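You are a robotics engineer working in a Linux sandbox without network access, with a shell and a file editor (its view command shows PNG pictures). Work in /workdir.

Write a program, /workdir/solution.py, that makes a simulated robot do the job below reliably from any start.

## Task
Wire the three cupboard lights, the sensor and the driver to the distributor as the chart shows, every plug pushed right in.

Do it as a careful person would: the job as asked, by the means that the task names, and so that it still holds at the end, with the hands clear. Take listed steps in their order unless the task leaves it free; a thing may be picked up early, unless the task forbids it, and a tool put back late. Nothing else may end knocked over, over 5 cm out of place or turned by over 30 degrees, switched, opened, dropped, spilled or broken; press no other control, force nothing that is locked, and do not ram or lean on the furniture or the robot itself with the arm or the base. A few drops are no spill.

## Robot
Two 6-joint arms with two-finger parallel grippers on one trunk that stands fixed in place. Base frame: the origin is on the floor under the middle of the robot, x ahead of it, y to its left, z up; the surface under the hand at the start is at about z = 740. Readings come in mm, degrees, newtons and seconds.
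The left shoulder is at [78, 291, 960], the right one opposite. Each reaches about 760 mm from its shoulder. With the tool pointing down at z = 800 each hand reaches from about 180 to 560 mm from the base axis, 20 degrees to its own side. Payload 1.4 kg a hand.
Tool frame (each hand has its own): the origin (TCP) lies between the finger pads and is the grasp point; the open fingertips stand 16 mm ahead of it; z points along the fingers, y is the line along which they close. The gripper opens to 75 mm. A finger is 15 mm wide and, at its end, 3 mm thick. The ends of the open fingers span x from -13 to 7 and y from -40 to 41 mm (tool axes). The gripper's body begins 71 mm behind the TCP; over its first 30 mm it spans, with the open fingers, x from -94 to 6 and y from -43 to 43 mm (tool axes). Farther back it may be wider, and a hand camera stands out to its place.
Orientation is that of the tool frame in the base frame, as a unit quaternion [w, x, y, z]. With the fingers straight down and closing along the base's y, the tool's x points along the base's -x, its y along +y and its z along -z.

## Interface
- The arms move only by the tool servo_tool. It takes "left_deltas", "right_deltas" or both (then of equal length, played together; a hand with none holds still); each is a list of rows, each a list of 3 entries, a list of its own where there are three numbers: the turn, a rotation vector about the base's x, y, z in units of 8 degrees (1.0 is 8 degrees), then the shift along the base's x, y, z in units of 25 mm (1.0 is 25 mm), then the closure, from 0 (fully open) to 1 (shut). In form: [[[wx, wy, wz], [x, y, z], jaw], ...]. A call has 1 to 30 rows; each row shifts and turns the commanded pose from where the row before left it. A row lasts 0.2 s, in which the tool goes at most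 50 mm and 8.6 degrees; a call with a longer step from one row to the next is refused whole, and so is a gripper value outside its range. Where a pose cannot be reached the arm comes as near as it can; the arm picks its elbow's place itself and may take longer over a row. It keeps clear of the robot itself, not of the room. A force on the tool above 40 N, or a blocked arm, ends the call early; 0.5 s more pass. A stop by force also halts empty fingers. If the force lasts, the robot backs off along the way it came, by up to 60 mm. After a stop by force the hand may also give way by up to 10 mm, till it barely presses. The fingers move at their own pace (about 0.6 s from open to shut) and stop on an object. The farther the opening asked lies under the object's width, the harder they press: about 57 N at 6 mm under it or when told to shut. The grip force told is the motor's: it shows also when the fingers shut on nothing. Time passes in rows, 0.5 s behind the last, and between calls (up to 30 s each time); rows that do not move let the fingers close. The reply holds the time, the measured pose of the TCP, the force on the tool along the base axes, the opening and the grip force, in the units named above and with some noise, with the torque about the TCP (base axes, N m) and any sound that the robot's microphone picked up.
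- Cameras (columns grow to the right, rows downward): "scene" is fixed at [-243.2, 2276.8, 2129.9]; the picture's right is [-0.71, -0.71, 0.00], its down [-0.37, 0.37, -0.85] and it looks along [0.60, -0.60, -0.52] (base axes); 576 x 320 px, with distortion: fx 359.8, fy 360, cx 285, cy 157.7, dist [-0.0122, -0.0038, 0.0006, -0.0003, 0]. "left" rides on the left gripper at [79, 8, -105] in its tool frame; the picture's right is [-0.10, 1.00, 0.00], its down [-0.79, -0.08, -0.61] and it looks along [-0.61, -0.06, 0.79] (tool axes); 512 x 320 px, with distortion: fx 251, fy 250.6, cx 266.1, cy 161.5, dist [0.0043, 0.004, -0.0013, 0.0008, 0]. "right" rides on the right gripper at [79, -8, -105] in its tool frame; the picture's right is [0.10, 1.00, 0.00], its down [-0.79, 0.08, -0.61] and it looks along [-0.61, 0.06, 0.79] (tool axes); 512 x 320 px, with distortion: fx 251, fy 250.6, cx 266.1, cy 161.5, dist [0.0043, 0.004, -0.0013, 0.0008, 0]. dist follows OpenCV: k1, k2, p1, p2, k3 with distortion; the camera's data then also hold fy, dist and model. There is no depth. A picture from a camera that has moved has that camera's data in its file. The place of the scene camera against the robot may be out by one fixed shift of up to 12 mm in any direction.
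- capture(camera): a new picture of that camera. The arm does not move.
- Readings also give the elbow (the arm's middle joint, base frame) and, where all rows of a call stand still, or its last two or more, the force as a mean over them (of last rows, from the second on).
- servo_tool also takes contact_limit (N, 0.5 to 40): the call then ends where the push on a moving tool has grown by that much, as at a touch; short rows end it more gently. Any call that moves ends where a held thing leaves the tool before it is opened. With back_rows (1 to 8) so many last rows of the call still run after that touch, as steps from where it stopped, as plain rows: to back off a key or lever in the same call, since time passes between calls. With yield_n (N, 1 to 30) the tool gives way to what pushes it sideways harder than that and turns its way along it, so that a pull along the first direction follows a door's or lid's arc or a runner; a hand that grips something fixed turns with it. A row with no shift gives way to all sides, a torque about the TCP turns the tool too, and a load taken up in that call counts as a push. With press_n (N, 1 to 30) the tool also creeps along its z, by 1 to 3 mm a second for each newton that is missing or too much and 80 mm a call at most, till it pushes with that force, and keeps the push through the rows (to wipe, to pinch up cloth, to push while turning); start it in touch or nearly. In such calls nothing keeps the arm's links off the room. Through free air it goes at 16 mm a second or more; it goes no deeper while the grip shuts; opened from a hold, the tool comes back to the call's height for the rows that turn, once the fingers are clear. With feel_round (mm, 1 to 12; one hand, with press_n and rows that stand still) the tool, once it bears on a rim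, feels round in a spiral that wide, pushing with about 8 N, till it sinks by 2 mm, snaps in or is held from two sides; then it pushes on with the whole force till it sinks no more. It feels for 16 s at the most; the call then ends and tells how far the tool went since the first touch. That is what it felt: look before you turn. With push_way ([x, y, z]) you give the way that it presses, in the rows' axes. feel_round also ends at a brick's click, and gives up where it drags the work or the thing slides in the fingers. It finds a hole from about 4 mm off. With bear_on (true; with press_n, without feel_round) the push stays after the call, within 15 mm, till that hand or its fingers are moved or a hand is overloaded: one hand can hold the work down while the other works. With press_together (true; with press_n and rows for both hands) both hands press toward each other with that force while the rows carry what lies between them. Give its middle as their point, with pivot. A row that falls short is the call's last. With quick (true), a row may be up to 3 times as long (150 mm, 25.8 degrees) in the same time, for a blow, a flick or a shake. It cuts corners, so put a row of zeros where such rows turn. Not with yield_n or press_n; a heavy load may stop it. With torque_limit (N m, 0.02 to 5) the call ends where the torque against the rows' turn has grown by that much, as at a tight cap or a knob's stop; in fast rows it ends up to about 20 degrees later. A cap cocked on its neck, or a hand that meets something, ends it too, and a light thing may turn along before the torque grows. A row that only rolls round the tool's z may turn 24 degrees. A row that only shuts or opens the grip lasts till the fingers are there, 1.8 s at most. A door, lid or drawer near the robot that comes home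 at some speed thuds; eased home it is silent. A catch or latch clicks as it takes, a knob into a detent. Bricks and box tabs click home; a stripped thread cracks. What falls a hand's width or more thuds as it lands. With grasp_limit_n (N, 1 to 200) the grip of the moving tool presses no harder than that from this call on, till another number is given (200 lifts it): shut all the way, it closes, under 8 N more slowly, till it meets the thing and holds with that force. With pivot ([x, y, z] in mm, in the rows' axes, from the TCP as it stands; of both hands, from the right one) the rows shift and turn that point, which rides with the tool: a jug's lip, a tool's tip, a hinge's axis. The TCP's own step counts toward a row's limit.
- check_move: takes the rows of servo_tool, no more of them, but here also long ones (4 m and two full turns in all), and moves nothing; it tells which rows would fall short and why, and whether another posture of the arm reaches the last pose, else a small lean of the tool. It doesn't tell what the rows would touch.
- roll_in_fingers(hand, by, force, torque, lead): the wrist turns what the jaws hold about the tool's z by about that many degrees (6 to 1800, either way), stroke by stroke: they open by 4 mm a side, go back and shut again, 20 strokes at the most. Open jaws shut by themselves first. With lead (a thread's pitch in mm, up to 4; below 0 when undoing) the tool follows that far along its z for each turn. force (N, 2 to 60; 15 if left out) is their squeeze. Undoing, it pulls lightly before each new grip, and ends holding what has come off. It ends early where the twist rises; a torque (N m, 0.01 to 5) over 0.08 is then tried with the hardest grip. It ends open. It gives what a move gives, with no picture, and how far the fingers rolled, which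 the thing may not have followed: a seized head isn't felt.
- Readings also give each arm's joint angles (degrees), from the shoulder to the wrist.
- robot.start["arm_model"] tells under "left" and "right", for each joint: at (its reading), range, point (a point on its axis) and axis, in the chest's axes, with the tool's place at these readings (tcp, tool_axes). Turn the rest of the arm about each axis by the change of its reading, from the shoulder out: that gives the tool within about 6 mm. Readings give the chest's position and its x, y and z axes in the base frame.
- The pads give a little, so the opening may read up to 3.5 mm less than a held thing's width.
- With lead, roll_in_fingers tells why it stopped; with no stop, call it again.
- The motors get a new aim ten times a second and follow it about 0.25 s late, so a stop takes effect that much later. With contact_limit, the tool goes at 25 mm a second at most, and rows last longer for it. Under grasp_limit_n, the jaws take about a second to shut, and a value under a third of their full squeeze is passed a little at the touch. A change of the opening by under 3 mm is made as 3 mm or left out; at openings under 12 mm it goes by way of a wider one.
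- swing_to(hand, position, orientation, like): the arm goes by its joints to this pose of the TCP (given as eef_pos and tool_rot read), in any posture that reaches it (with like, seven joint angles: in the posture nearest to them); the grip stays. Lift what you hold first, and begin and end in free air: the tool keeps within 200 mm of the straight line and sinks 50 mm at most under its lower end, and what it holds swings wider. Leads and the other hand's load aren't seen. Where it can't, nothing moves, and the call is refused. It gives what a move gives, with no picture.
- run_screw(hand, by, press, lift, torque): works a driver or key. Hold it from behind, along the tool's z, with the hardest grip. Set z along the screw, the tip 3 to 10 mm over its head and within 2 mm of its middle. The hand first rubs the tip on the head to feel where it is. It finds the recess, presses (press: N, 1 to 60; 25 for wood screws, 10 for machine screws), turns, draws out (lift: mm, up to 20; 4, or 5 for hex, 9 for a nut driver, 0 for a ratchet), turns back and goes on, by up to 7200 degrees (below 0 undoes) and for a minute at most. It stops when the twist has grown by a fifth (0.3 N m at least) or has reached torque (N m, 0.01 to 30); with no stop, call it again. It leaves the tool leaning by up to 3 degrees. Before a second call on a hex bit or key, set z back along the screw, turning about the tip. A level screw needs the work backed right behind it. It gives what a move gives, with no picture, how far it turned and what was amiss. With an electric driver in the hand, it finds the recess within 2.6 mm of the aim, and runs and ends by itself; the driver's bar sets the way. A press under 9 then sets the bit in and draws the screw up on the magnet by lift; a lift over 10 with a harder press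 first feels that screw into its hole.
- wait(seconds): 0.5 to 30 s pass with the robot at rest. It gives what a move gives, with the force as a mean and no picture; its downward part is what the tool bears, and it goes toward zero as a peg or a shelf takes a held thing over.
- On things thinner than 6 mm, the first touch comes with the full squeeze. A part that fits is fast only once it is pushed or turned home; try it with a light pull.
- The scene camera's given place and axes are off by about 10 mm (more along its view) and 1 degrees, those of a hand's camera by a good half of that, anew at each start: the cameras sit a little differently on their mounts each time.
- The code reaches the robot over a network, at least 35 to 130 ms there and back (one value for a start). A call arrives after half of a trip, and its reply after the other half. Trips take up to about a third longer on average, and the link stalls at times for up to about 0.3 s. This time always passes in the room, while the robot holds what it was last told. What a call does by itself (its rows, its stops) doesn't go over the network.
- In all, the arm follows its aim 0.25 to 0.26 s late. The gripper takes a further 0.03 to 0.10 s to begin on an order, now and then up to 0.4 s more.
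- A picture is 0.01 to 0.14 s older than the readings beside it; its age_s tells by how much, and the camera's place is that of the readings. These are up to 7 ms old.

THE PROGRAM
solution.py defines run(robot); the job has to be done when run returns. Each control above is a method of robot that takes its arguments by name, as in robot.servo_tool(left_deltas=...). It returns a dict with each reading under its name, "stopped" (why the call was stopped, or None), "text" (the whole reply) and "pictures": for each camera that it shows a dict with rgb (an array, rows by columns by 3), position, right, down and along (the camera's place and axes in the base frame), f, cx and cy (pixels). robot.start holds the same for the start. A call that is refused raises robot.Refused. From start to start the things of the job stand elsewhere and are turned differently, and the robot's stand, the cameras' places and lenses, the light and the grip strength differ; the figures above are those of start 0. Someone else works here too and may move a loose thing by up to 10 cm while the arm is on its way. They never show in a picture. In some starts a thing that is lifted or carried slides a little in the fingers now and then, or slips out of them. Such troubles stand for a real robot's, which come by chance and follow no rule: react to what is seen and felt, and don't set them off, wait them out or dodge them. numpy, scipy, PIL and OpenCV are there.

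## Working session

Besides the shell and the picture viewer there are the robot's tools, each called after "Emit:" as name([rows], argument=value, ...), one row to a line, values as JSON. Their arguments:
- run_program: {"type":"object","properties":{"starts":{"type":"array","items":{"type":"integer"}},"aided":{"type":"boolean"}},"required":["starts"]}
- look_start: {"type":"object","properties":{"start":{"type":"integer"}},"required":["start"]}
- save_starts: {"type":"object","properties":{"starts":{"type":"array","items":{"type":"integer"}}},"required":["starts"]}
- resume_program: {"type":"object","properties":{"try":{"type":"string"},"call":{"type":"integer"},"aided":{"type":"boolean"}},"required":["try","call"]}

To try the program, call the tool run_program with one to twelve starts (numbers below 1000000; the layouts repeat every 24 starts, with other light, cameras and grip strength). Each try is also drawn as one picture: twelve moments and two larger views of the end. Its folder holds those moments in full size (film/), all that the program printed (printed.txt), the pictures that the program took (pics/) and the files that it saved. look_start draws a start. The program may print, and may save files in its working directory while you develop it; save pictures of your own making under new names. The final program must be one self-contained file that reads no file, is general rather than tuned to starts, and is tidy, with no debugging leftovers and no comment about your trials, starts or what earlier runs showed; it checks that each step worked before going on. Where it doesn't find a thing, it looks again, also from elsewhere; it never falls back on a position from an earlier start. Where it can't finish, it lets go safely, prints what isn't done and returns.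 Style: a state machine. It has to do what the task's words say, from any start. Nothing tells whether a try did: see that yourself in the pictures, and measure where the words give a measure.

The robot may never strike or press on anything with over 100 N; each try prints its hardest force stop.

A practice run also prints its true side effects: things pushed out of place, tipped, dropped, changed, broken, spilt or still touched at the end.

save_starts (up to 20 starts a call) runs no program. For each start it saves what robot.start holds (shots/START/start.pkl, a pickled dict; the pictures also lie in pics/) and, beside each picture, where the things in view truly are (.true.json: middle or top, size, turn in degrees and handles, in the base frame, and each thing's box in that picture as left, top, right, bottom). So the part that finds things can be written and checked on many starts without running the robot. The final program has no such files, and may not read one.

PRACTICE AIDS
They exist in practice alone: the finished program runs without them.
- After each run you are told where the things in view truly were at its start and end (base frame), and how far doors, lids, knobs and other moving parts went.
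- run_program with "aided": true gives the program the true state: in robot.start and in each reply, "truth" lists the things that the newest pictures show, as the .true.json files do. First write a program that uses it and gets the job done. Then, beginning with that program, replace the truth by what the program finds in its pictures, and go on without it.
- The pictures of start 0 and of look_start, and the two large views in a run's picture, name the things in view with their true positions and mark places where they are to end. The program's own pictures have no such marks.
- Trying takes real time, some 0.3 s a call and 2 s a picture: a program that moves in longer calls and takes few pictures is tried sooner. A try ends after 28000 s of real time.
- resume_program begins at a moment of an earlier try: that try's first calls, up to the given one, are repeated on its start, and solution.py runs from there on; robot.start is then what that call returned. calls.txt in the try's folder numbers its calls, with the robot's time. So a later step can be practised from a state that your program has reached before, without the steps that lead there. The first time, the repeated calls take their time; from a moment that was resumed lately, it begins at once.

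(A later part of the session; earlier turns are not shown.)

View /workdir/view/a.png

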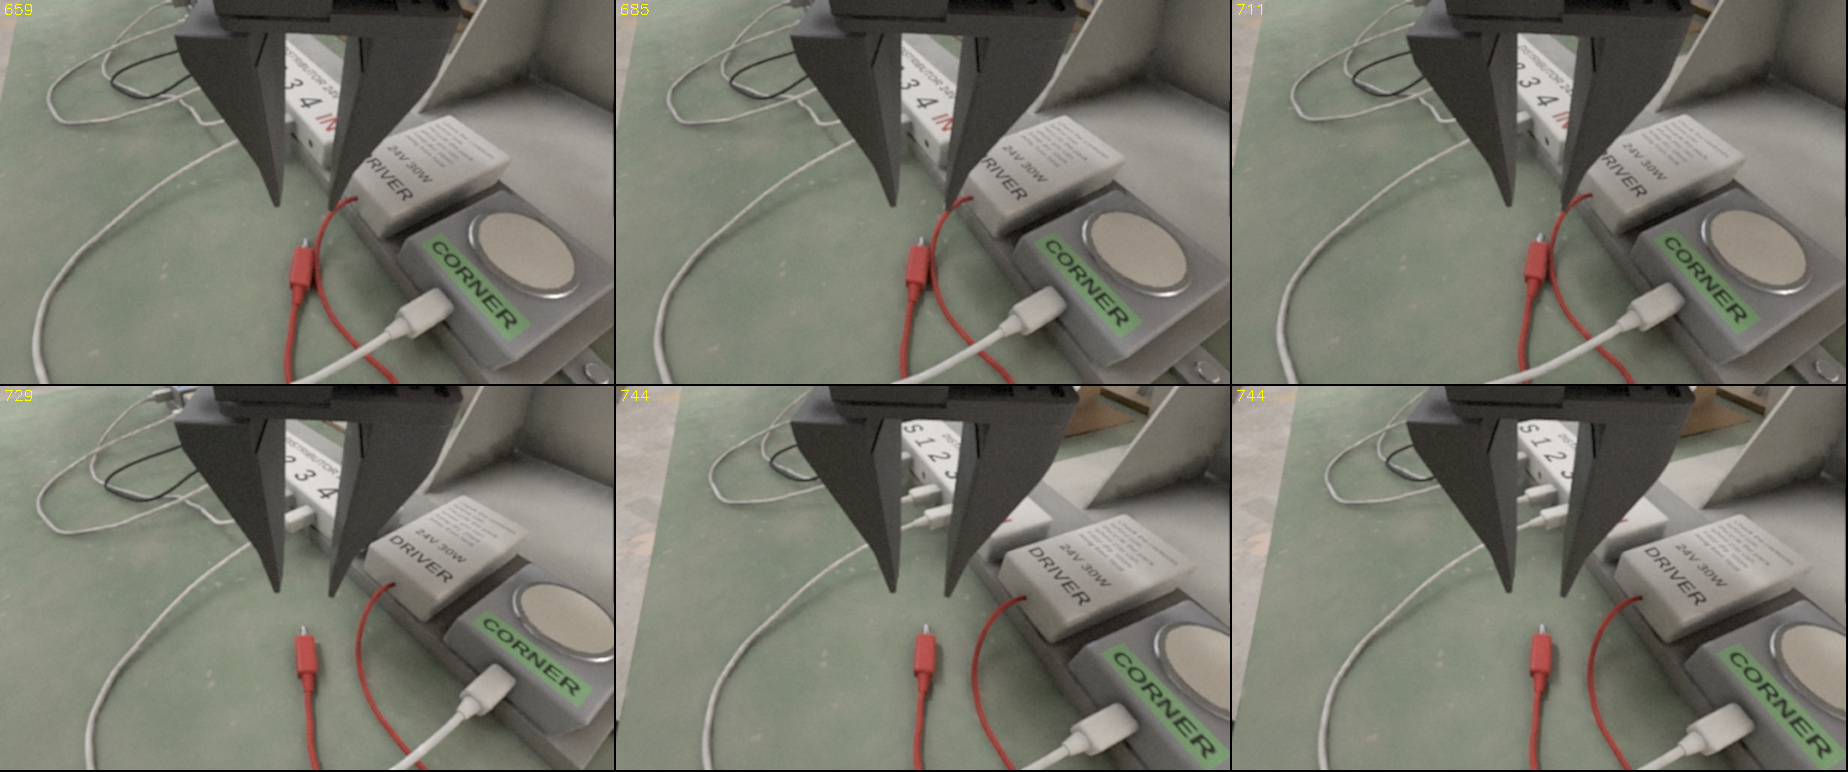

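```bash
cd /workdir && cat src/a_geometry.py src/b_arm.py | grep -v '#DBG'
```

```text
"""Wires three cupboard lights, a sensor and a driver to a distributor, as the chart behind them shows."""

import collections
import enum
import functools
import itertools
import math

import cv2
import numpy as np
from scipy import ndimage, optimize, sparse
from scipy.sparse import csgraph

# ----------------------------------------------------------------------------------------------------------------
# Geometry and pictures (mm; angles in degrees unless they are rotation vectors)
# ----------------------------------------------------------------------------------------------------------------

TABLE = 740.0
UP = np.array([0.0, 0.0, 1.0])
HANDS = ("left", "right")


def vec(*parts):
    return np.hstack(parts).astype(float)


def norm(v, axis=None):
    return np.linalg.norm(v, axis=axis)


def wrap(angle):
    return (angle + 180.0) % 360.0 - 180.0


def heading_of(v):
    return math.degrees(math.atan2(v[1], v[0]))


def level(heading):
    """The level unit vector with that heading."""
    return np.array([math.cos(math.radians(heading)), math.sin(math.radians(heading)), 0.0])


def skew(v):
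    v = np.asarray(v, float)
    m = np.zeros(v.shape[:-1] + (3, 3))
    m[..., 0, 1], m[..., 0, 2], m[..., 1, 2] = -v[..., 2], v[..., 1], -v[..., 0]
    return m - np.swapaxes(m, -1, -2)


def turn(rotvec):
    return cv2.Rodrigues(np.asarray(rotvec, float))[0]


def rotvec_of(rot):
    sine = 0.5 * np.array([rot[2, 1] - rot[1, 2], rot[0, 2] - rot[2, 0], rot[1, 0] - rot[0, 1]])
    if np.trace(rot) > 2.9:
        return sine * (1.0 + sine @ sine / 6.0)
    return cv2.Rodrigues(rot)[0].ravel()


def nearest_rotation(m):
    u, _, vt = np.linalg.svd(np.asarray(m, float))
    return u @ vt


def from_quaternion(q):
    q = np.asarray(q, float) / norm(q)
    k = skew(q[1:])
    return np.eye(3) + 2.0 * q[0] * k + 2.0 * k @ k


def frame(heading, pitch=0.0, roll=0.0):
    """Axes of a thing that points along heading, its nose raised by pitch, its top leaning to the right by roll."""
    heading, pitch, roll = np.radians([heading, pitch, roll])
    return turn([0, 0, heading]) @ turn([0, -pitch, 0]) @ turn([roll, 0, 0])


def tool_axes(heading, tilt=0.0, roll=0.0):
    """The tool's axes with the camera behind it and the fingers slanting forward from straight down by tilt."""
    return frame(heading, 0.0, roll) @ frame(0.0, tilt) @ np.diag([-1.0, 1.0, -1.0])


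def blur(image, sigma):
    return cv2.GaussianBlur(image, (0, 0), sigma)


def masked_blur(image, weight, sigma):
    total = blur(weight, sigma) + 1e-4
    if image.ndim == 3:
        weight, total = weight[..., None], total[..., None]
    return blur(image * weight, sigma) / total


def disc(radius):
    return cv2.getStructuringElement(cv2.MORPH_ELLIPSE, (2 * radius + 1, 2 * radius + 1))


def grow(mask, radius):
    return cv2.dilate(mask.astype(np.uint8), disc(radius)) > 0


def shrink(mask, radius):
    return cv2.erode(mask.astype(np.uint8), disc(radius)) > 0


def lookup(image, u, v):
    """Bilinear samples of an image at any number of places."""
    shape, count = np.shape(u), np.size(u)
    padded = np.zeros((2, -(-count // 1024) * 1024), np.float32)
    padded[0, :count], padded[1, :count] = np.ravel(u), np.ravel(v)
    values = cv2.remap(image, *padded.reshape(2, -1, 1024), cv2.INTER_LINEAR, borderMode=cv2.BORDER_REPLICATE)
    return values.reshape((-1,) + image.shape[2:])[:count].reshape(shape + image.shape[2:])


class Grid:
    """A raster on a plane: cell [row, column] lies at origin + step * (row * down + column * right)."""

    def __init__(self, origin, down, right, shape, step=1.0):
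        self.origin, self.down, self.right = vec(origin), vec(down), vec(right)
        self.shape, self.step = shape, step

    def place(self, row, column):
        return self.origin + self.step * (np.multiply.outer(row, self.down) + np.multiply.outer(column, self.right))

    def points(self):
        return self.place(*np.indices(self.shape))

    def cell(self, points):
        offset = (points - self.origin) / self.step
        return offset @ self.down, offset @ self.right


# The finger as (z, front x, thickness) in the tool frame, from its end to the gripper's body.
FINGER = ((16.0, -5.5, 2.5), (-12.0, -31.0, 7.5), (-36.0, -53.0, 16.0), (-52.0, -80.0, 22.0), (-62.0, -94.0, 22.0))
FINGER_BACK = 6.5
FINGERTIP = np.array([FINGER_BACK, 0.0, FINGER[0][0]])


def finger_slices(gap):
    """The corners of the convex pieces of both fingers and of the gripper's body, in the tool frame."""
    pieces = [np.array([(x, side * (gap / 2 + y), z) for z, front, thick in pair
                        for x in (front, FINGER_BACK) for y in (0.0, thick)])
              for side in (-1, 1) for pair in zip(FINGER, FINGER[1:])]
    half = max(45.0, gap / 2 + 22.0)
    return pieces + [np.array(list(itertools.product((-94.0, 7.0), (-half, half), (-57.0, -80.0))))]


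class View:
    """A picture of a hand's camera with the arm's posture and the best estimate of where the camera was."""

    def __init__(self, picture, arm):
        self.arm, self.gap, self.posture = arm, arm.gap, arm.posture()
        self.rgb = np.ascontiguousarray(picture["rgb"])
        self.log = np.log(self.rgb.astype(np.float32) + 10.0)
        self.lens = np.array([[picture["f"], 0, picture["cx"]], [0, picture.get("fy", picture["f"]), picture["cy"]],
                              [0, 0, 1.0]])
        self.dist = vec(picture.get("dist", np.zeros(5)))
        self.slack = np.zeros(6)
        self.update()

    def update(self):
        """Places the tool and the camera by the arm's model and this picture's own correction."""
        tcp, axes = self.arm.true_pose(self.posture)
        eye, lens_axes = self.arm.camera()
        spin = turn(self.slack[3:])
        self.tool = spin @ axes
        self.eye, self.axes = tcp + axes @ eye + self.slack[:3], self.tool @ lens_axes
        self.tcp = self.eye - self.tool @ eye
        self._open = None

    def project(self, points):
        local = (points - self.eye) @ self.axes
        depth = np.maximum(local[..., 2], 1.0)
        x, y = np.clip(local[..., 0] / depth, -3, 3), np.clip(local[..., 1] / depth, -3, 3)
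        k1, k2, p1, p2, k3 = self.dist
        r2 = np.minimum(x * x + y * y, 2.0)
        radial = 1 + r2 * (k1 + r2 * (k2 + r2 * k3))
        u = self.lens[0, 0] * (x * radial + 2 * p1 * x * y + p2 * (r2 + 2 * x * x)) + self.lens[0, 2]
        v = self.lens[1, 1] * (y * radial + p1 * (r2 + 2 * y * y) + 2 * p2 * x * y) + self.lens[1, 2]
        return np.where(local[..., 2] > 1.0, u, -1e3), v

    def undistort(self, pixels):
        return cv2.undistortPoints(np.reshape(pixels, (-1, 1, 2)).astype(float), self.lens, self.dist).reshape(-1, 2)

    def on_plane(self, pixels, point, normal=UP):
        """Where the rays through these pixels meet a plane."""
        flat = self.undistort(pixels)
        rays = np.c_[flat, np.ones(len(flat))] @ self.axes.T
        return self.eye + rays * (((point - self.eye) @ normal) / (rays @ normal))[:, None]

    def hand_mask(self):
        mask = np.zeros(self.rgb.shape[:2], np.uint8)
        for piece in finger_slices(self.gap):
            corners = np.column_stack(self.project(self.tcp + piece @ self.tool.T))
            cv2.fillConvexPoly(mask, cv2.convexHull(np.round(corners * 8).astype(np.int32)), 1, shift=3)
        return mask

    def open_mask(self):
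        """1 where the picture shows the room and 0 on the hand itself and at the rim."""
        if self._open is None:
            self._open = (~grow(self.hand_mask(), self.arm.hand_margin)).astype(np.float32)
            self._open[[0, -1]] = self._open[:, [0, 1, -1]] = 0.0
        return self._open

    def sample(self, points, image=None):
        """The colours (logarithmic, unless another image is given) at these points and whether they are in view."""
        u, v = self.project(points)
        return lookup(self.log if image is None else image, u, v), lookup(self.open_mask(), u, v) > 0.99


def greenness(log_rgb):
    return log_rgb[..., 1] - 0.5 * (log_rgb[..., 0] + log_rgb[..., 2])
# ----------------------------------------------------------------------------------------------------------------
# The arm: kinematics, a model of how the hand truly lies, and motion
# ----------------------------------------------------------------------------------------------------------------

JOINTS = [0, 1, 3, 4, 5, 6]
# The model's unknowns: joint offsets, sag under gravity, turn and distance of the camera, shift and lean of the mount.
OFFSET, SAG, CAMERA_TURN, CAMERA_RANGE = slice(0, 6), slice(6, 10), slice(10, 13), 13
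SHIFT, LEAN = slice(14, 17), slice(17, 19)
MODEL_MEAN = vec(0.0, 0.1, 0.25, np.zeros(3), 0.2, 0.0, 1.9, 3.4, np.zeros(3), 0.4, 0.0, 0.0, 0.3, 0.0, -0.95)
MODEL_SPREAD = vec(0.9, 0.4, 0.4, 2.0, 2.0, 2.5, 0.1, 0.15, 0.4, 0.8, 0.4, 0.4, 1.0, 1.1, [2.0] * 3, 0.2, 0.4)
GEAR_PLAY = vec(0.18, 0.07, 0.0, 0.0, 0.05, 0.04)
SHOULDER_ROOM, FULL_GAP = 190.0, 75.0
STRAIGHT_ELBOW, SLOW_ELBOW = 32.0, 50.0  # the links do not follow the motor beyond the one, and trail it beyond the other
PLATFORM = vec(200.0, 0.0, 898.0)  # the hand's bulges (camera, gripper's body, fingers) stay ahead of it or above
BULGES = np.array([(70.0, 0.0, -133.0), (-63.0, -29.0, -69.0), (-63.0, 29.0, -69.0), (0.0, -15.0, 0.0), (0.0, 15.0, 0.0)])


class Chain:
    """The kinematics of one arm, as its motors read it."""

    def __init__(self, start, hand):
        model = start["arm_model"][hand]
        chest, axes = vec(start["chest position"]), nearest_rotation(np.transpose(start["chest axes"]))
        self.at, self.range = vec(model["at"])[JOINTS], np.array(model["range"], float)[JOINTS]
        self.points = np.array(model["point"], float)[JOINTS] @ axes.T + chest
        self.axes = np.array(model["axis"], float)[JOINTS] @ axes.T
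        self.axes /= norm(self.axes, 1)[:, None]
        self.tcp = axes @ vec(model["tcp"]) + chest
        self.tool = axes @ nearest_rotation(np.transpose(model["tool_axes"]))

    def forward(self, q):
        """The tool's place and axes, and a point on each joint's axis with that axis."""
        rot, shift = np.eye(3), np.zeros(3)
        points, axes = np.empty((6, 3)), np.empty((6, 3))
        for j, angle in enumerate(np.radians(q - self.at)):
            points[j], axes[j] = rot @ self.points[j] + shift, rot @ self.axes[j]
            rot = rot @ turn(self.axes[j] * angle)
            shift = points[j] - rot @ self.points[j]
        return rot @ self.tcp + shift, rot @ self.tool, points, axes

    def guess(self, tcp, tool):
        """The first posture, swung toward this place and with the hand turned to these axes."""
        swing = wrap(heading_of(tcp - self.points[0]) - heading_of(self.tcp - self.points[0]))
        spin = heading_of(tool[:, 1]) - heading_of(self.tool[:, 1]) - swing
        return wrap(self.at + vec(swing, np.zeros(4), spin) * self.axes[:, 2])

    def inverse(self, tcp, tool, guess=None):
        """The joint angles nearest to guess for this pose, and by how much they miss it."""
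        q, miss = self.guess(tcp, tool) if guess is None else vec(guess), np.inf
        for _ in range(40):
            at, rot, points, axes = self.forward(q)
            error = vec(tcp - at, 200.0 * rotvec_of(tool @ rot.T))
            miss, before = norm(error), miss
            if miss < 0.02 or abs(before - miss) < 0.002 * miss:
                break
            jacobian = np.vstack([np.einsum("jab,jb->aj", skew(axes), at - points), 200.0 * axes.T])
            step = np.degrees(jacobian.T @ np.linalg.solve(jacobian @ jacobian.T + 25.0 * np.eye(6), error))
            q = np.clip(q + step * min(1.0, 20.0 / np.abs(step).max()), self.range[:, 0], self.range[:, 1])
        return q, miss

    def load(self, q):
        """The torque of gravity on each joint, in units of the hand's weight at 300 mm."""
        tcp, tool, points, axes = self.forward(q)
        masses = ((1, (points[1] + points[2]) / 2, 1.0), (2, (points[2] + points[3]) / 2, 0.8), (3, points[3], 0.4),
                  (5, tcp + tool @ [-15.0, 0.0, -110.0], 1.0))
        torque = np.zeros(6)
        for last, centre, mass in masses:
            arm = centre - points[:last + 1]
            torque[:last + 1] += mass * (axes[:last + 1, 1] * arm[:, 0] - axes[:last + 1, 0] * arm[:, 1])
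        return torque / 300.0


class Arm:
    """What is known about one arm: its readings, the pose last commanded and the model of its errors."""

    def __init__(self, start, hand):
        self.hand, self.side = hand, 1.0 if hand == "left" else -1.0
        self.chain = Chain(start, hand)
        self.model = MODEL_MEAN.copy()
        self.aim = None
        self.read(start)
        self.aim = self.q.copy()
        self.jaw = 0.0
        picture = start["pictures"][hand]
        tcp, tool = self.chain.forward(self.q)[:2]
        self.lens_axes = nearest_rotation(tool.T @ np.transpose([picture[k] for k in ("right", "down", "along")]))
        self.eye = self.told_eye = tool.T @ (vec(picture["position"]) - tcp)
        self.hand_margin = 22

    def read(self, reply):
        joints = vec(reply[self.hand + "_joint angles"])[JOINTS]
        tcp, tool = vec(reply[self.hand + "_eef_pos"]), from_quaternion(reply[self.hand + "_tool_rot"])
        at, rot, points, axes = self.chain.forward(joints)
        jacobian = np.vstack([np.einsum("jab,jb->aj", skew(axes), at - points) / 0.15, axes.T / 0.0012])
        error = vec((tcp - at) / 0.15, rotvec_of(tool @ rot.T) / 0.0012)
        self.q = joints + np.degrees(np.linalg.solve(jacobian.T @ jacobian + np.eye(6) / 0.0008 ** 2,
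                                                     jacobian.T @ error))
        self.gap, self.force = float(reply[self.hand + "_finger_gap"]), vec(reply[self.hand + "_ft_force"])

    def read_picture(self, picture):
        """Takes the posture from the camera's place, since the arm creeps on for a moment after a move."""
        tool = nearest_rotation(np.transpose([picture[k] for k in ("right", "down", "along")])) @ self.lens_axes.T
        self.q = self.chain.inverse(vec(picture["position"]) - tool @ self.told_eye, tool, self.q)[0]

    def set_gap(self, gap):
        """Sets the opening that the fingers take in the next move."""
        self.jaw = float(np.clip(1.0 - gap / FULL_GAP, 0.0, 1.0))

    def posture(self):
        return self.q - GEAR_PLAY * np.tanh(4.0 * (self.aim - self.q))

    def bend(self, q):
        """How far the links stand from the angles that their motors read."""
        return self.model[OFFSET] + vec(0.0, self.model[SAG], 0.0) * self.chain.load(q)

    def mount(self):
        """The turn and the shift that take the arm from where it is told to stand to where it does."""
        lean, foot = turn(np.radians(vec(self.model[LEAN], 0.0))), self.chain.points[0]
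        return lean, foot - lean @ foot + self.model[SHIFT]

    def true_pose(self, q=None):
        q = self.posture() if q is None else q
        (tcp, tool), (lean, shift) = self.chain.forward(q + self.bend(q))[:2], self.mount()
        return lean @ tcp + shift, lean @ tool

    def solve(self, tcp, tool, guess=None):
        """The motor angles that truly give this pose, and by how much they miss it."""
        lean, shift = self.mount()
        links, miss = self.chain.inverse((tcp - shift) @ lean, lean.T @ tool, guess)
        return links - self.bend(links - self.bend(links)), miss

    def evasion(self, q):
        """The shortest shift that takes the hand off the robot's own platform in this posture."""
        tcp, tool = self.chain.forward(q)[:2]
        depths = (PLATFORM - tcp - BULGES @ tool.T)[:, ::2]
        ahead, up = depths[(depths > 0.0).all(1)].max(0, initial=0.0)
        return vec(ahead, 0, 0) if ahead < up else vec(0, 0, up)

    def strain(self, tcp, tool):
        """A cost for a pose that grows near the joints' ends and as the arm stretches; infinite out of reach."""
        q, miss = self.solve(tcp, tool)
        spare = min((q - self.chain.range[:, 0]).min(), (self.chain.range[:, 1] - q).min(), q[2] - STRAIGHT_ELBOW)
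        if miss > 0.5 or spare < 2.0 or self.evasion(q).any():
            return math.inf
        shoulder, wrist = self.chain.forward(q)[2][[0, 5]]
        if min(norm((tcp - shoulder)[:2]), norm((wrist - shoulder)[:2])) < SHOULDER_ROOM:
            return math.inf
        return 5.0 / spare + max(SLOW_ELBOW + 10.0 - q[2], 0.0) / 20.0

    def camera(self):
        """The camera's place and axes in the tool frame; it is turned about the fingertips, which it sees."""
        spin, lever = turn(np.radians(self.model[CAMERA_TURN])), self.eye - FINGERTIP
        return FINGERTIP + spin @ lever * (1.0 + self.model[CAMERA_RANGE] / norm(lever)), spin @ self.lens_axes

    def camera_jacobian(self, view):
        """How the camera shifts (mm) and turns (radians) with each unknown of the model."""
        points, axes = self.chain.forward(view.posture + self.bend(view.posture))[2:]
        unit = math.radians(1.0)
        jacobian = np.zeros((6, len(self.model)))
        jacobian[:, OFFSET] = unit * np.hstack([np.cross(axes, view.eye - points), axes]).T
        jacobian[:, SAG] = jacobian[:, 1:5] * self.chain.load(view.posture)[1:5]
        lever = view.eye - view.tcp - view.tool @ FINGERTIP
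        jacobian[:, CAMERA_TURN] = unit * np.hstack([np.cross(view.tool.T, lever), view.tool.T]).T
        jacobian[:3, CAMERA_RANGE] = lever / norm(lever)
        jacobian[:3, SHIFT] = np.eye(3)
        jacobian[:, LEAN] = unit * np.hstack([np.cross(np.eye(2, 3), view.eye - points[0]), np.eye(2, 3)]).T
        return jacobian
```

```bash
cd /workdir && cat src/c_calibration.py src/e_board.py src/f_chart.py | grep -v '#DBG'
```

```text
# ----------------------------------------------------------------------------------------------------------------
# Calibration: the cameras' mounts from the fingertips, the arms' models from marks seen in several pictures
# ----------------------------------------------------------------------------------------------------------------

TIP_HALF_THICKNESS = 1.8
BOX_TOP = TABLE + 45.0
SLACK_SPREAD = vec([0.5] * 3, [math.radians(0.12)] * 3)
WORK_AREA = Grid((840, 620, TABLE), (-1, 0, 0), (0, -1, 0), (700, 1240))


def find_mount(arm, views):
    """Moves the arm's camera to where both open fingertips are seen as they are. Tells whether they were found."""
    view, zoom = views[-1], 4
    brightest = np.max([v.rgb.mean(2, dtype=np.float32) for v in views], 0)
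    tips = np.array([FINGERTIP + [0, side * (view.gap / 2 + TIP_HALF_THICKNESS), 0] for side in (-1, 1)])
    pixels = []
    for u, v in zip(*view.project(view.tcp + tips @ view.tool.T)):
        corner = np.array([int(u) - 36, int(v) - 36])
        patch = cv2.resize(brightest[corner[1]:corner[1] + 90, corner[0]:corner[0] + 72], None, fx=zoom, fy=zoom,
                           interpolation=cv2.INTER_CUBIC)
        dark = np.percentile(patch[-10 * zoom:], 10)
        light = min(np.percentile(patch[:14 * zoom], 5), dark + 70.0)
        labels = ndimage.label(patch < 0.5 * (dark + light))[0]
        bottom = labels[-1][labels[-1] > 0]
        if light < dark + 20 or not len(bottom):
            return False
        rows, columns = np.nonzero(labels == np.bincount(bottom).argmax())
        top = rows.min()
        if top < 6 * zoom or not 4 * zoom < np.sum(rows == top + 3 * zoom) < 12 * zoom:
            return False
        pixels.append(corner + (np.array([columns[rows <= top + zoom].mean(), top - 0.5]) + 0.5) / zoom - 0.5)
    rays = np.c_[view.undistort(pixels), np.ones(2)] @ arm.lens_axes.T
    across = [np.eye(3) - np.outer(ray, ray) / (ray @ ray) for ray in rays]
    eye = np.linalg.solve(sum(across), sum(a @ tip for a, tip in zip(across, tips)))
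    if norm(eye - arm.told_eye) > 20 or max(norm(a @ (tip - eye)) for a, tip in zip(across, tips)) > 1.5:
        return False
    arm.eye, arm.hand_margin = eye, 4
    return True


class Marks:
    """The distinct spots in one picture: specks on the table and print on the boxes."""

    def __init__(self, view):
        self.view = view
        grid = WORK_AREA
        points = grid.points()[::4, ::4]
        near = view.sample(points)[1] & (norm(points - view.eye, 2) < 2.6 * (view.eye[2] - TABLE))
        self.pixels, self.places = np.zeros((0, 2)), np.zeros((0, 3))
        self.looks, self.on_table = np.zeros((0, 128), np.float32), np.zeros(0, bool)
        if near.sum() < 100:
            return
        (top, bottom), (left, right) = [4 * np.array([index.min(), index.max()]) for index in np.nonzero(near)]
        grid = Grid(grid.place(top, left), grid.down, grid.right, (bottom - top + 1, right - left + 1))
        points = grid.points()
        colour, seen = view.sample(points, blur(view.log, 0.6))
        seen &= norm(points - view.eye, 2) < 2.6 * (view.eye[2] - TABLE)
        weight = seen.astype(np.float32)
        grey = colour.mean(2)
        relief = (grey - masked_blur(grey, weight, 10)) * weight
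        image = np.uint8(128 + 127 * np.tanh(4 * relief))
        table = shrink(table_mask(colour, seen) & (np.abs(blur(relief, 2)) < 0.15), 6)
        sift = cv2.SIFT_create(0, 3, 0.015, 8, 1.6)
        found = {spot.pt: spot for spot in sift.detect(image, shrink(seen, 4).astype(np.uint8)) if spot.size < 12}
        ranked = sorted(found.values(), key=lambda spot: -spot.response)
        plain = [spot for spot in ranked if table[int(spot.pt[1]), int(spot.pt[0])]][:250]
        spots = plain + [spot for spot in ranked if not table[int(spot.pt[1]), int(spot.pt[0])]][:200]
        if not spots:
            return
        for spot in spots:
            spot.angle = 0
        spots, self.looks = sift.compute(image, spots)
        columns, rows = np.transpose([spot.pt for spot in spots]) - 0.25
        self.on_table = table[rows.astype(int), columns.astype(int)]
        self.places = grid.place(rows, columns)
        self.pixels = np.column_stack(view.project(self.places))

    def match(self, other):
        """Index pairs of the spots that both pictures show."""
        pairs = []
        if min(len(self.looks), len(other.looks)) < 8:
            return pairs
        for height, on_table in ((0.0, True), (BOX_TOP - TABLE, False)):
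            mine, theirs = [np.flatnonzero(marks.on_table == on_table) for marks in (self, other)]
            if min(len(mine), len(theirs)) < 8:
                continue
            a, b = [marks.view.on_plane(marks.pixels[index], UP * (TABLE + height))[:, :2]
                    for marks, index in ((self, mine), (other, theirs))]
            first, second = self.looks[mine], other.looks[theirs]
            unlike = (first ** 2).sum(1)[:, None] + (second ** 2).sum(1) - 2 * first @ second.T
            unlike[norm(a[:, None] - b, 2) > 55] = 1e7
            best = unlike.argmin(1)
            least, next_least = np.partition(unlike, 1, axis=1)[:, :2].T
            good = np.flatnonzero((least < 0.72 * next_least) & (least < 280 ** 2)
                                  & (unlike.argmin(0)[best] == np.arange(len(mine))))
            if len(good) < 7:
                continue
            mapping, agree = cv2.estimateAffine2D(a[good], b[best[good]], ransacReprojThreshold=2.5)
            if mapping is not None and agree.sum() >= 6 and np.abs(mapping[:, :2] - np.eye(2)).max() < 0.2:
                good = good[agree.ravel() > 0]
                pairs += zip(mine[good], theirs[best[good]])
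        return pairs


def table_mask(colour, seen):
    """Where a rectified picture shows the green top of the table."""
    smooth = masked_blur(colour, seen.astype(np.float32), 3)
    green = greenness(smooth)
    return seen & (green > 0.5 * np.percentile(green[seen], 80)) & (green > 0.03) & (smooth.mean(2) > 3.9)


class Survey:
    """Fits both arms' models so that all pictures agree on where the marks are (bundle adjustment)."""

    def __init__(self, arms):
        self.arms, self.marks, self.links = list(arms), [], []

    def add(self, view):
        marks = Marks(view)
        start = np.cumsum([0] + [len(m.pixels) for m in self.marks])
        for other, first in zip(self.marks, start):
            self.links += [(start[-1] + mine, first + theirs) for mine, theirs in marks.match(other)]
        self.marks.append(marks)

    def tracks(self):
        """For each sighting of a mark seen more than once: its picture, its mark, its ray and whether on the table."""
        views = np.repeat(np.arange(len(self.marks)), [len(m.pixels) for m in self.marks])
        graph = sparse.coo_matrix((np.ones(len(self.links)), np.transpose(self.links)), shape=(len(views),) * 2)
        labels = csgraph.connected_components(graph, directed=False)[1]
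        keep = np.bincount(labels)[labels] > 1
        rays = np.vstack([m.view.undistort(m.pixels) for m in self.marks if len(m.pixels)])
        on_table = np.concatenate([m.on_table for m in self.marks])
        return views[keep], np.unique(labels[keep], return_inverse=True)[1], rays[keep], on_table[keep]

    def fit(self, rounds=14, tolerance=16.0):
        """Returns how many sightings agree with the fit for each arm."""
        if not self.links:
            return [0] * len(self.arms)
        views = [m.view for m in self.marks]
        which, mark, rays, on_table = self.tracks()
        count, size = np.bincount(mark), len(MODEL_MEAN)
        flat = np.bincount(mark, on_table) > 0
        height = np.where(flat, TABLE, BOX_TOP)
        eyes, axes = np.array([v.eye for v in views])[which], np.array([v.axes for v in views])[which]
        way = np.einsum("nij,nj->ni", axes, np.c_[rays, np.ones(len(rays))])
        hits = eyes + way * ((height[mark] - eyes[:, 2]) / way[:, 2])[:, None]
        places = np.column_stack([np.bincount(mark, hits[:, k]) / count for k in range(3)])
        owner = np.array([self.arms.index(v.arm) for v in views])
        shared = size * len(self.arms)
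        stiffness = vec(np.tile(MODEL_SPREAD, len(self.arms)), np.tile(SLACK_SPREAD, len(views))) ** -2.0
        for step in range(rounds):
            scale = max(0.6, tolerance * 0.7 ** step)
            eyes, axes = np.array([v.eye for v in views])[which], np.array([v.axes for v in views])[which]
            offset = places[mark] - eyes
            local = np.einsum("nji,nj->ni", axes, offset)
            focal = views[0].lens[0, 0]
            error = focal * (local[:, :2] / local[:, 2:] - rays)
            weight = 1.0 / (0.5 * np.sqrt(1 + (norm(error, 1) / scale) ** 2))
            by_local = np.concatenate([np.broadcast_to(np.eye(2), (len(rays), 2, 2)),
                                       -(local[:, :2] / local[:, 2:])[..., None]], 2)
            by_place = (weight * focal / local[:, 2])[:, None, None] * by_local @ axes.transpose(0, 2, 1)
            by_camera = np.concatenate([-by_place, by_place @ skew(offset)], 2)
            by_model = by_camera @ np.array([v.arm.camera_jacobian(v) for v in views])[which]
            cameras = sparse.hstack([block_rows(by_model, owner[which], len(self.arms)),
                                     block_rows(by_camera, which, len(views))]).tocsr()
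            points = block_rows(by_place, mark, len(count))
            error = error * weight[:, None]
            lifted = places[:, 2] - height
            hold = np.where(flat, 0.4 ** -2.0 / (1 + (lifted / scale) ** 2), 15.0 ** -2.0)
            blocks = np.tile(np.eye(3) * 1e-6, (len(count), 1, 1))
            np.add.at(blocks, mark, by_place.transpose(0, 2, 1) @ by_place)
            blocks[:, 2, 2] += hold
            inverse = sparse.block_diag(np.linalg.inv(blocks), format="csr")
            pull = points.T @ error.ravel() + np.outer(hold * lifted, UP).ravel()
            mixed = cameras.T @ points
            strain = vec(*[arm.model - MODEL_MEAN for arm in self.arms], *[v.slack for v in views])
            normal = (cameras.T @ cameras - mixed @ inverse @ mixed.T).toarray() + np.diag(stiffness)
            change = -np.linalg.solve(normal, cameras.T @ error.ravel() + stiffness * strain - mixed @ (inverse @ pull))
            places -= (inverse @ (pull + mixed.T @ change)).reshape(-1, 3)
            for arm, part in zip(self.arms, change[:shared].reshape(-1, size)):
                arm.model += part
            for view, part in zip(views, change[shared:].reshape(-1, 6)):
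                view.slack += part
                view.update()
        agree = norm(error, 1) / weight < 1.0
        return [int(agree[owner[which] == k].sum()) for k in range(len(self.arms))]


def block_rows(blocks, columns, count):
    """A sparse matrix with one of these blocks in each block row, in the given block column."""
    return sparse.bsr_matrix((blocks, columns, np.arange(len(blocks) + 1)),
                             shape=(len(blocks) * blocks.shape[1], count * blocks.shape[2])).tocsr()
# ----------------------------------------------------------------------------------------------------------------
# The board. Its frame: ahead of the boxes' faces, to the left of the distributor's middle, and height
# ----------------------------------------------------------------------------------------------------------------

SOCKET_HEIGHT, PLATE_TOP = TABLE + 31.0, TABLE + 18.0
PLATE = (-4.0, -276.0, 344.0)  # front, right end, left end
LAMPS = (297.0, 213.0, -223.0)
SENSOR, DRIVER = 139.0, -144.0
TERMINALS = {"S": 80.0, "1": 48.0, "2": 16.0, "3": -16.0, "4": -48.0, "IN": -80.0}
# Each box as (middle, width, depth, brightness).
BOXES = [(left, 70, 80, 0.55) for left in LAMPS] + [(SENSOR, 50, 50, -0.4), (0, 200, 56, 1.0), (DRIVER, 60, 110, 1.0)]
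BACK_WALL = 112.0  # the chart and other tall things stand behind this


def mosaic(views, points, image_of=lambda view: view.log, sharpness=4.0, least=0.0):
    """What the views show at these points, the near and steep ones counting most, and how well each point is seen."""
    total, weights, best = 0.0, 1e-12, 0.0
    for view in views:
        values, seen = view.sample(points, image_of(view))
        offset = view.eye - points
        quality = seen * np.maximum(200.0 * offset[..., 2] / (offset ** 2).sum(-1), 0.0)
        weight = (quality > least) * quality ** sharpness
        total, weights, best = total + values * weight[..., None], weights + weight, np.maximum(best, quality)
    return (total / weights[..., None]).astype(np.float32), best


def colourfulness(log_rgb):
    return norm(log_rgb - log_rgb.mean(-1, keepdims=True), -1)


class Board:
    """Where the plate with the lamps, the sensor, the distributor and the driver lies."""

    def __init__(self, origin, heading):
        self.origin, self.heading = vec(origin[:2], 0.0), heading

    @property
    def axes(self):
        return frame(self.heading)

    def place(self, ahead, left, height=SOCKET_HEIGHT):
        return self.origin + np.stack(np.broadcast_arrays(ahead, left, height), -1) @ self.axes.T

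    def local(self, points):
        return (points - self.origin) @ self.axes

    def plan(self, ahead, left, height, shape, step=1.0):
        """A level raster, seen from the robot, that starts at this far left corner."""
        return Grid(self.place(ahead, left, height), -self.axes[:, 0], -self.axes[:, 1], shape, step)

    @staticmethod
    def pattern(step):
        """The tops of the boxes as (brightness, colourfulness), from 84 mm ahead and 340 mm left."""
        ahead, left = np.meshgrid(84 - np.arange(0, 88, step), 340 - np.arange(0, 604, step), indexing="ij")
        picture = np.zeros(ahead.shape + (2,), np.float32)
        picture[..., 0] = 0.3
        for middle, width, depth, brightness in BOXES:
            picture[(abs(left - middle) < width / 2) & (ahead > 0) & (ahead < depth), 0] = brightness
        for middle in LAMPS:
            picture[np.hypot(left - middle, ahead - 52) < 25, 0] = 1.1
            picture[(abs(left - middle) < 28) & (abs(ahead - 12.5) < 8.5), 1] = 0.8
        return picture

    @classmethod
    def find(cls, views):
        """The board where the pattern of its boxes fits best, and how well it fits (1 at the most)."""
        best = (-1.0, cls((450.0, 0.0), 0.0))
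        for step, turns, depth, width in ((6.0, np.arange(-60, 61, 3.0), 400, 800), (2.0, np.arange(-3, 3.1, 0.5), 100, 360)):
            pattern, around = blur(cls.pattern(step), 0.7), best[1]
            for heading in around.heading + turns:
                grid = cls(around.origin, heading).plan(depth + 20, width + 30, BOX_TOP,
                                                        (int(2 * depth / step) - 2, int(2 * width / step)), step)
                colour, quality = mosaic(views, grid.points())
                picture = np.dstack([colour.mean(2), 2.0 * np.minimum(colourfulness(colour), 0.4)])
                picture[quality == 0] = np.median(picture[quality > 0], 0) if quality.any() else 0.0
                fits = np.nan_to_num(cv2.matchTemplate(blur(picture, 0.7), pattern, cv2.TM_CCOEFF_NORMED))
                row, column = np.unravel_index(fits.argmax(), fits.shape)
                if fits.max() > best[0] or best[1] is around:
                    best = (fits.max(), cls(grid.place(row + 84 / step, column + 340 / step), heading))
        return best[1], best[0]

    def sight(self, view, left, reach):
        """Where the view shows the open socket that is expected here, as (left, height) on the faces, or None."""
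        step, half = 0.5, int((reach + 7) / 0.5)
        offsets = step * np.arange(-half, half + 1)
        colour, seen = view.sample(self.place(0.0, left + offsets, SOCKET_HEIGHT + offsets[:, None]))
        grey = colour.mean(2)
        distance = np.hypot(offsets, offsets[:, None])
        usable = shrink(seen, 7) & (distance <= reach)
        if not usable.any():
            return None
        weight = seen.astype(np.float32)
        depth = np.where(usable, masked_blur(grey, weight, 7.0) - masked_blur(grey, weight, 2.5), -1.0)
        row, column = np.unravel_index(depth.argmax(), depth.shape)
        around = np.hypot(offsets - offsets[column], offsets[:, None] - offsets[row])
        rim = grey[seen & (around > 4.5) & (around < 6.5)]
        contrast = np.median(rim) - grey[row, column]
        if contrast < 0.2 or np.percentile(rim, 90) - np.percentile(rim, 10) > 0.6 * contrast:
            return None
        mass = np.maximum(np.median(rim) - 0.4 * contrast - grey, 0.0) * (around < 5.0)
        if (mass[~shrink(seen, 1)] > 0).any():
            return None
        return np.array([left + (mass * offsets).sum() / mass.sum(),
                         SOCKET_HEIGHT + (mass * offsets[:, None]).sum() / mass.sum()])

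    def sightings(self, view, sockets, reach):
        """(socket, where it is seen) for those of these sockets that the view shows near and square enough."""
        eye = self.local(view.eye)
        near = [left for left in sockets if 0.55 * norm(eye - [0, left, SOCKET_HEIGHT]) < -eye[0] < 290]
        return [(left, seen) for left in near if (seen := self.sight(view, left, reach)) is not None]

    def refine(self, views, sockets):
        """Moves the board to where its sockets are seen. Returns how many sightings agree."""
        agree = 0
        for reach in (8.0, 5.0, 3.0):
            rows, errors = [], []
            for view in views:
                eye = self.local(view.eye)
                for left, seen in self.sightings(view, sockets, reach):
                    slope = (eye[1:] - seen) / -eye[0]
                    rows += [[slope[0], 1.0, -slope[0] * left, 0.0], [slope[1], 0.0, -slope[1] * left, 1.0]]
                    errors += list(seen - [left, SOCKET_HEIGHT])
            if len(errors) < 12:
                return 0
            rows, errors, weight = np.array(rows), np.array(errors), np.ones(len(errors))
            for _ in range(6):
                shift = np.linalg.solve(rows.T * weight @ rows + np.diag([0.01, 0.01, 500.0, 4.0]),
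                                        rows.T * weight @ errors)
                weight = 1.0 / (1.0 + (errors - rows @ shift) ** 2)
            self.origin, self.heading = self.place(shift[0], shift[1], 0.0), self.heading + math.degrees(shift[2])
            agree = int((weight > 0.4).sum() // 2)
        return agree

    def clearance(self, points):
        """How far each point is from the table, the board and the things behind it."""
        ahead, left, height = np.moveaxis(self.local(points), -1, 0)
        beside = np.maximum(np.maximum(left - PLATE[2], PLATE[1] - left), 0.0)

        def outside(front, top):
            gaps = np.stack([front - ahead, height - top, np.where(beside > 0, beside, -np.inf)])
            return np.where(gaps.max(0) > 0, norm(np.maximum(gaps, 0.0), 0), gaps.max(0))

        return np.minimum.reduce([height - TABLE, BACK_WALL - ahead, outside(PLATE[0], PLATE_TOP),
                                  outside(0.0, BOX_TOP), outside(25.0, BOX_TOP + 6.0)])
# ----------------------------------------------------------------------------------------------------------------
# The chart: five rows, each a coloured label, a line, a dot and the name of a terminal
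# ----------------------------------------------------------------------------------------------------------------

CHART_FOOT, CHART_LEAN = 138.0, 33.0
DIGITS = "1234"


def tint(log_rgb, paper):
    """The typical colour of some pixels against that of white paper, without their brightness."""
    colour = np.median(log_rgb, 0) - paper
    return colour - colour.mean()


def find_dots(ink):
    """The (row, column) of the chart's five dots in a picture of it at 1 mm a pixel, or None."""
    above, below = [np.roll(blur(ink, 1.5), shift, 0) for shift in (-14, 14)]
    dots = cv2.dilate(cv2.erode(ink, disc(4)) - np.maximum(above, below), disc(2))
    best, found = 0.15, None
    for pitch, slant in itertools.product(np.arange(40.0, 51.0), np.arange(-6.0, 7.0)):
        offsets = np.outer(np.arange(-2, 3), (pitch, slant)).astype(int)
        weakest = np.min([np.roll(dots, -offset, (0, 1)) for offset in offsets], 0)[105:-105, 250:-60]
        if weakest.max() > best:
            best, found = weakest.max(), offsets + np.unravel_index(weakest.argmax(), weakest.shape) + (105, 250)
    return found


def read_digit(window, prints):
    """The digit whose print on the distributor looks like this part of the chart, or None."""
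    likeness = [max(cv2.matchTemplate(window, cv2.resize(digit, None, fx=scale, fy=scale), cv2.TM_CCOEFF_NORMED).max()
                    for scale in (0.62, 0.68, 0.74)) for digit in prints]
    second, first = np.sort(likeness)[-2:]
    return DIGITS[np.argmax(likeness)] if first > 0.7 and first > second + 0.05 else None


def read_chart(view, board, views):
    """The terminal for each lamp as this view shows the chart, or None. The other views show the boxes' tops."""
    up = board.axes @ frame(0.0, 90.0 - CHART_LEAN)[:, 0]
    grid = Grid(board.place(CHART_FOOT, 540.0, TABLE) + 350.0 * up, -up, -board.axes[:, 1], (380, 520))
    colour, seen = view.sample(grid.points())
    grey = colour.mean(2)
    ink = (blur(cv2.dilate(grey, disc(14)), 5.0) - grey) * seen
    dots = find_dots(ink)
    if dots is None:
        return None
    along = np.arange(-140.0, -25.0)
    slope = max(np.arange(-0.15, 0.15, 0.005), key=lambda rise: lookup(
        blur(ink, 1.5), dots[:, 1:] + along, dots[:, :1] + rise * along).mean())
    paper = np.median(np.vstack([colour[row - 15:row + 15, column + 50:column + 70].reshape(-1, 3)
                                 for row, column in dots[:3]]), 0)
    along, across = np.meshgrid(np.arange(-250, -160), np.arange(-13, 14))
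    labels = []
    for row, column in dots:
        cells = ((row + slope * along + across).astype(int).clip(0, len(grey) - 1), (column + along).clip(0))
        labels.append(tint(colour[cells][seen[cells]], paper) if seen[cells].mean() > 0.25 else np.zeros(3))

    def top(ahead, left, shape):
        return mosaic(views, board.plan(ahead, left, BOX_TOP + 1.0, shape, 0.5).points(), sharpness=16.0)[0]

    prints = [top(34.0, TERMINALS[digit] + 11.0, (56, 44)).mean(2) for digit in DIGITS]
    white = np.median(top(54.0, 90.0, (100, 360)).reshape(-1, 3), 0)
    wiring = {}
    for lamp in LAMPS:
        label = tint(top(20.0, lamp + 26.0, (30, 104)).reshape(-1, 3), white)
        alike = [each @ label / (max(norm(each), 0.12) * max(norm(label), 0.1)) for each in labels]
        row, column = dots[np.argmax(alike)]
        window = np.s_[max(row - 26, 0):row + 27, column + 8:column + 54]
        if max(alike) < 0.75 or seen[window].mean() < 0.95:
            return None
        wiring[lamp] = read_digit(grey[window], prints)
    return wiring if len(set(wiring.values()) - {None}) == len(LAMPS) else None
```

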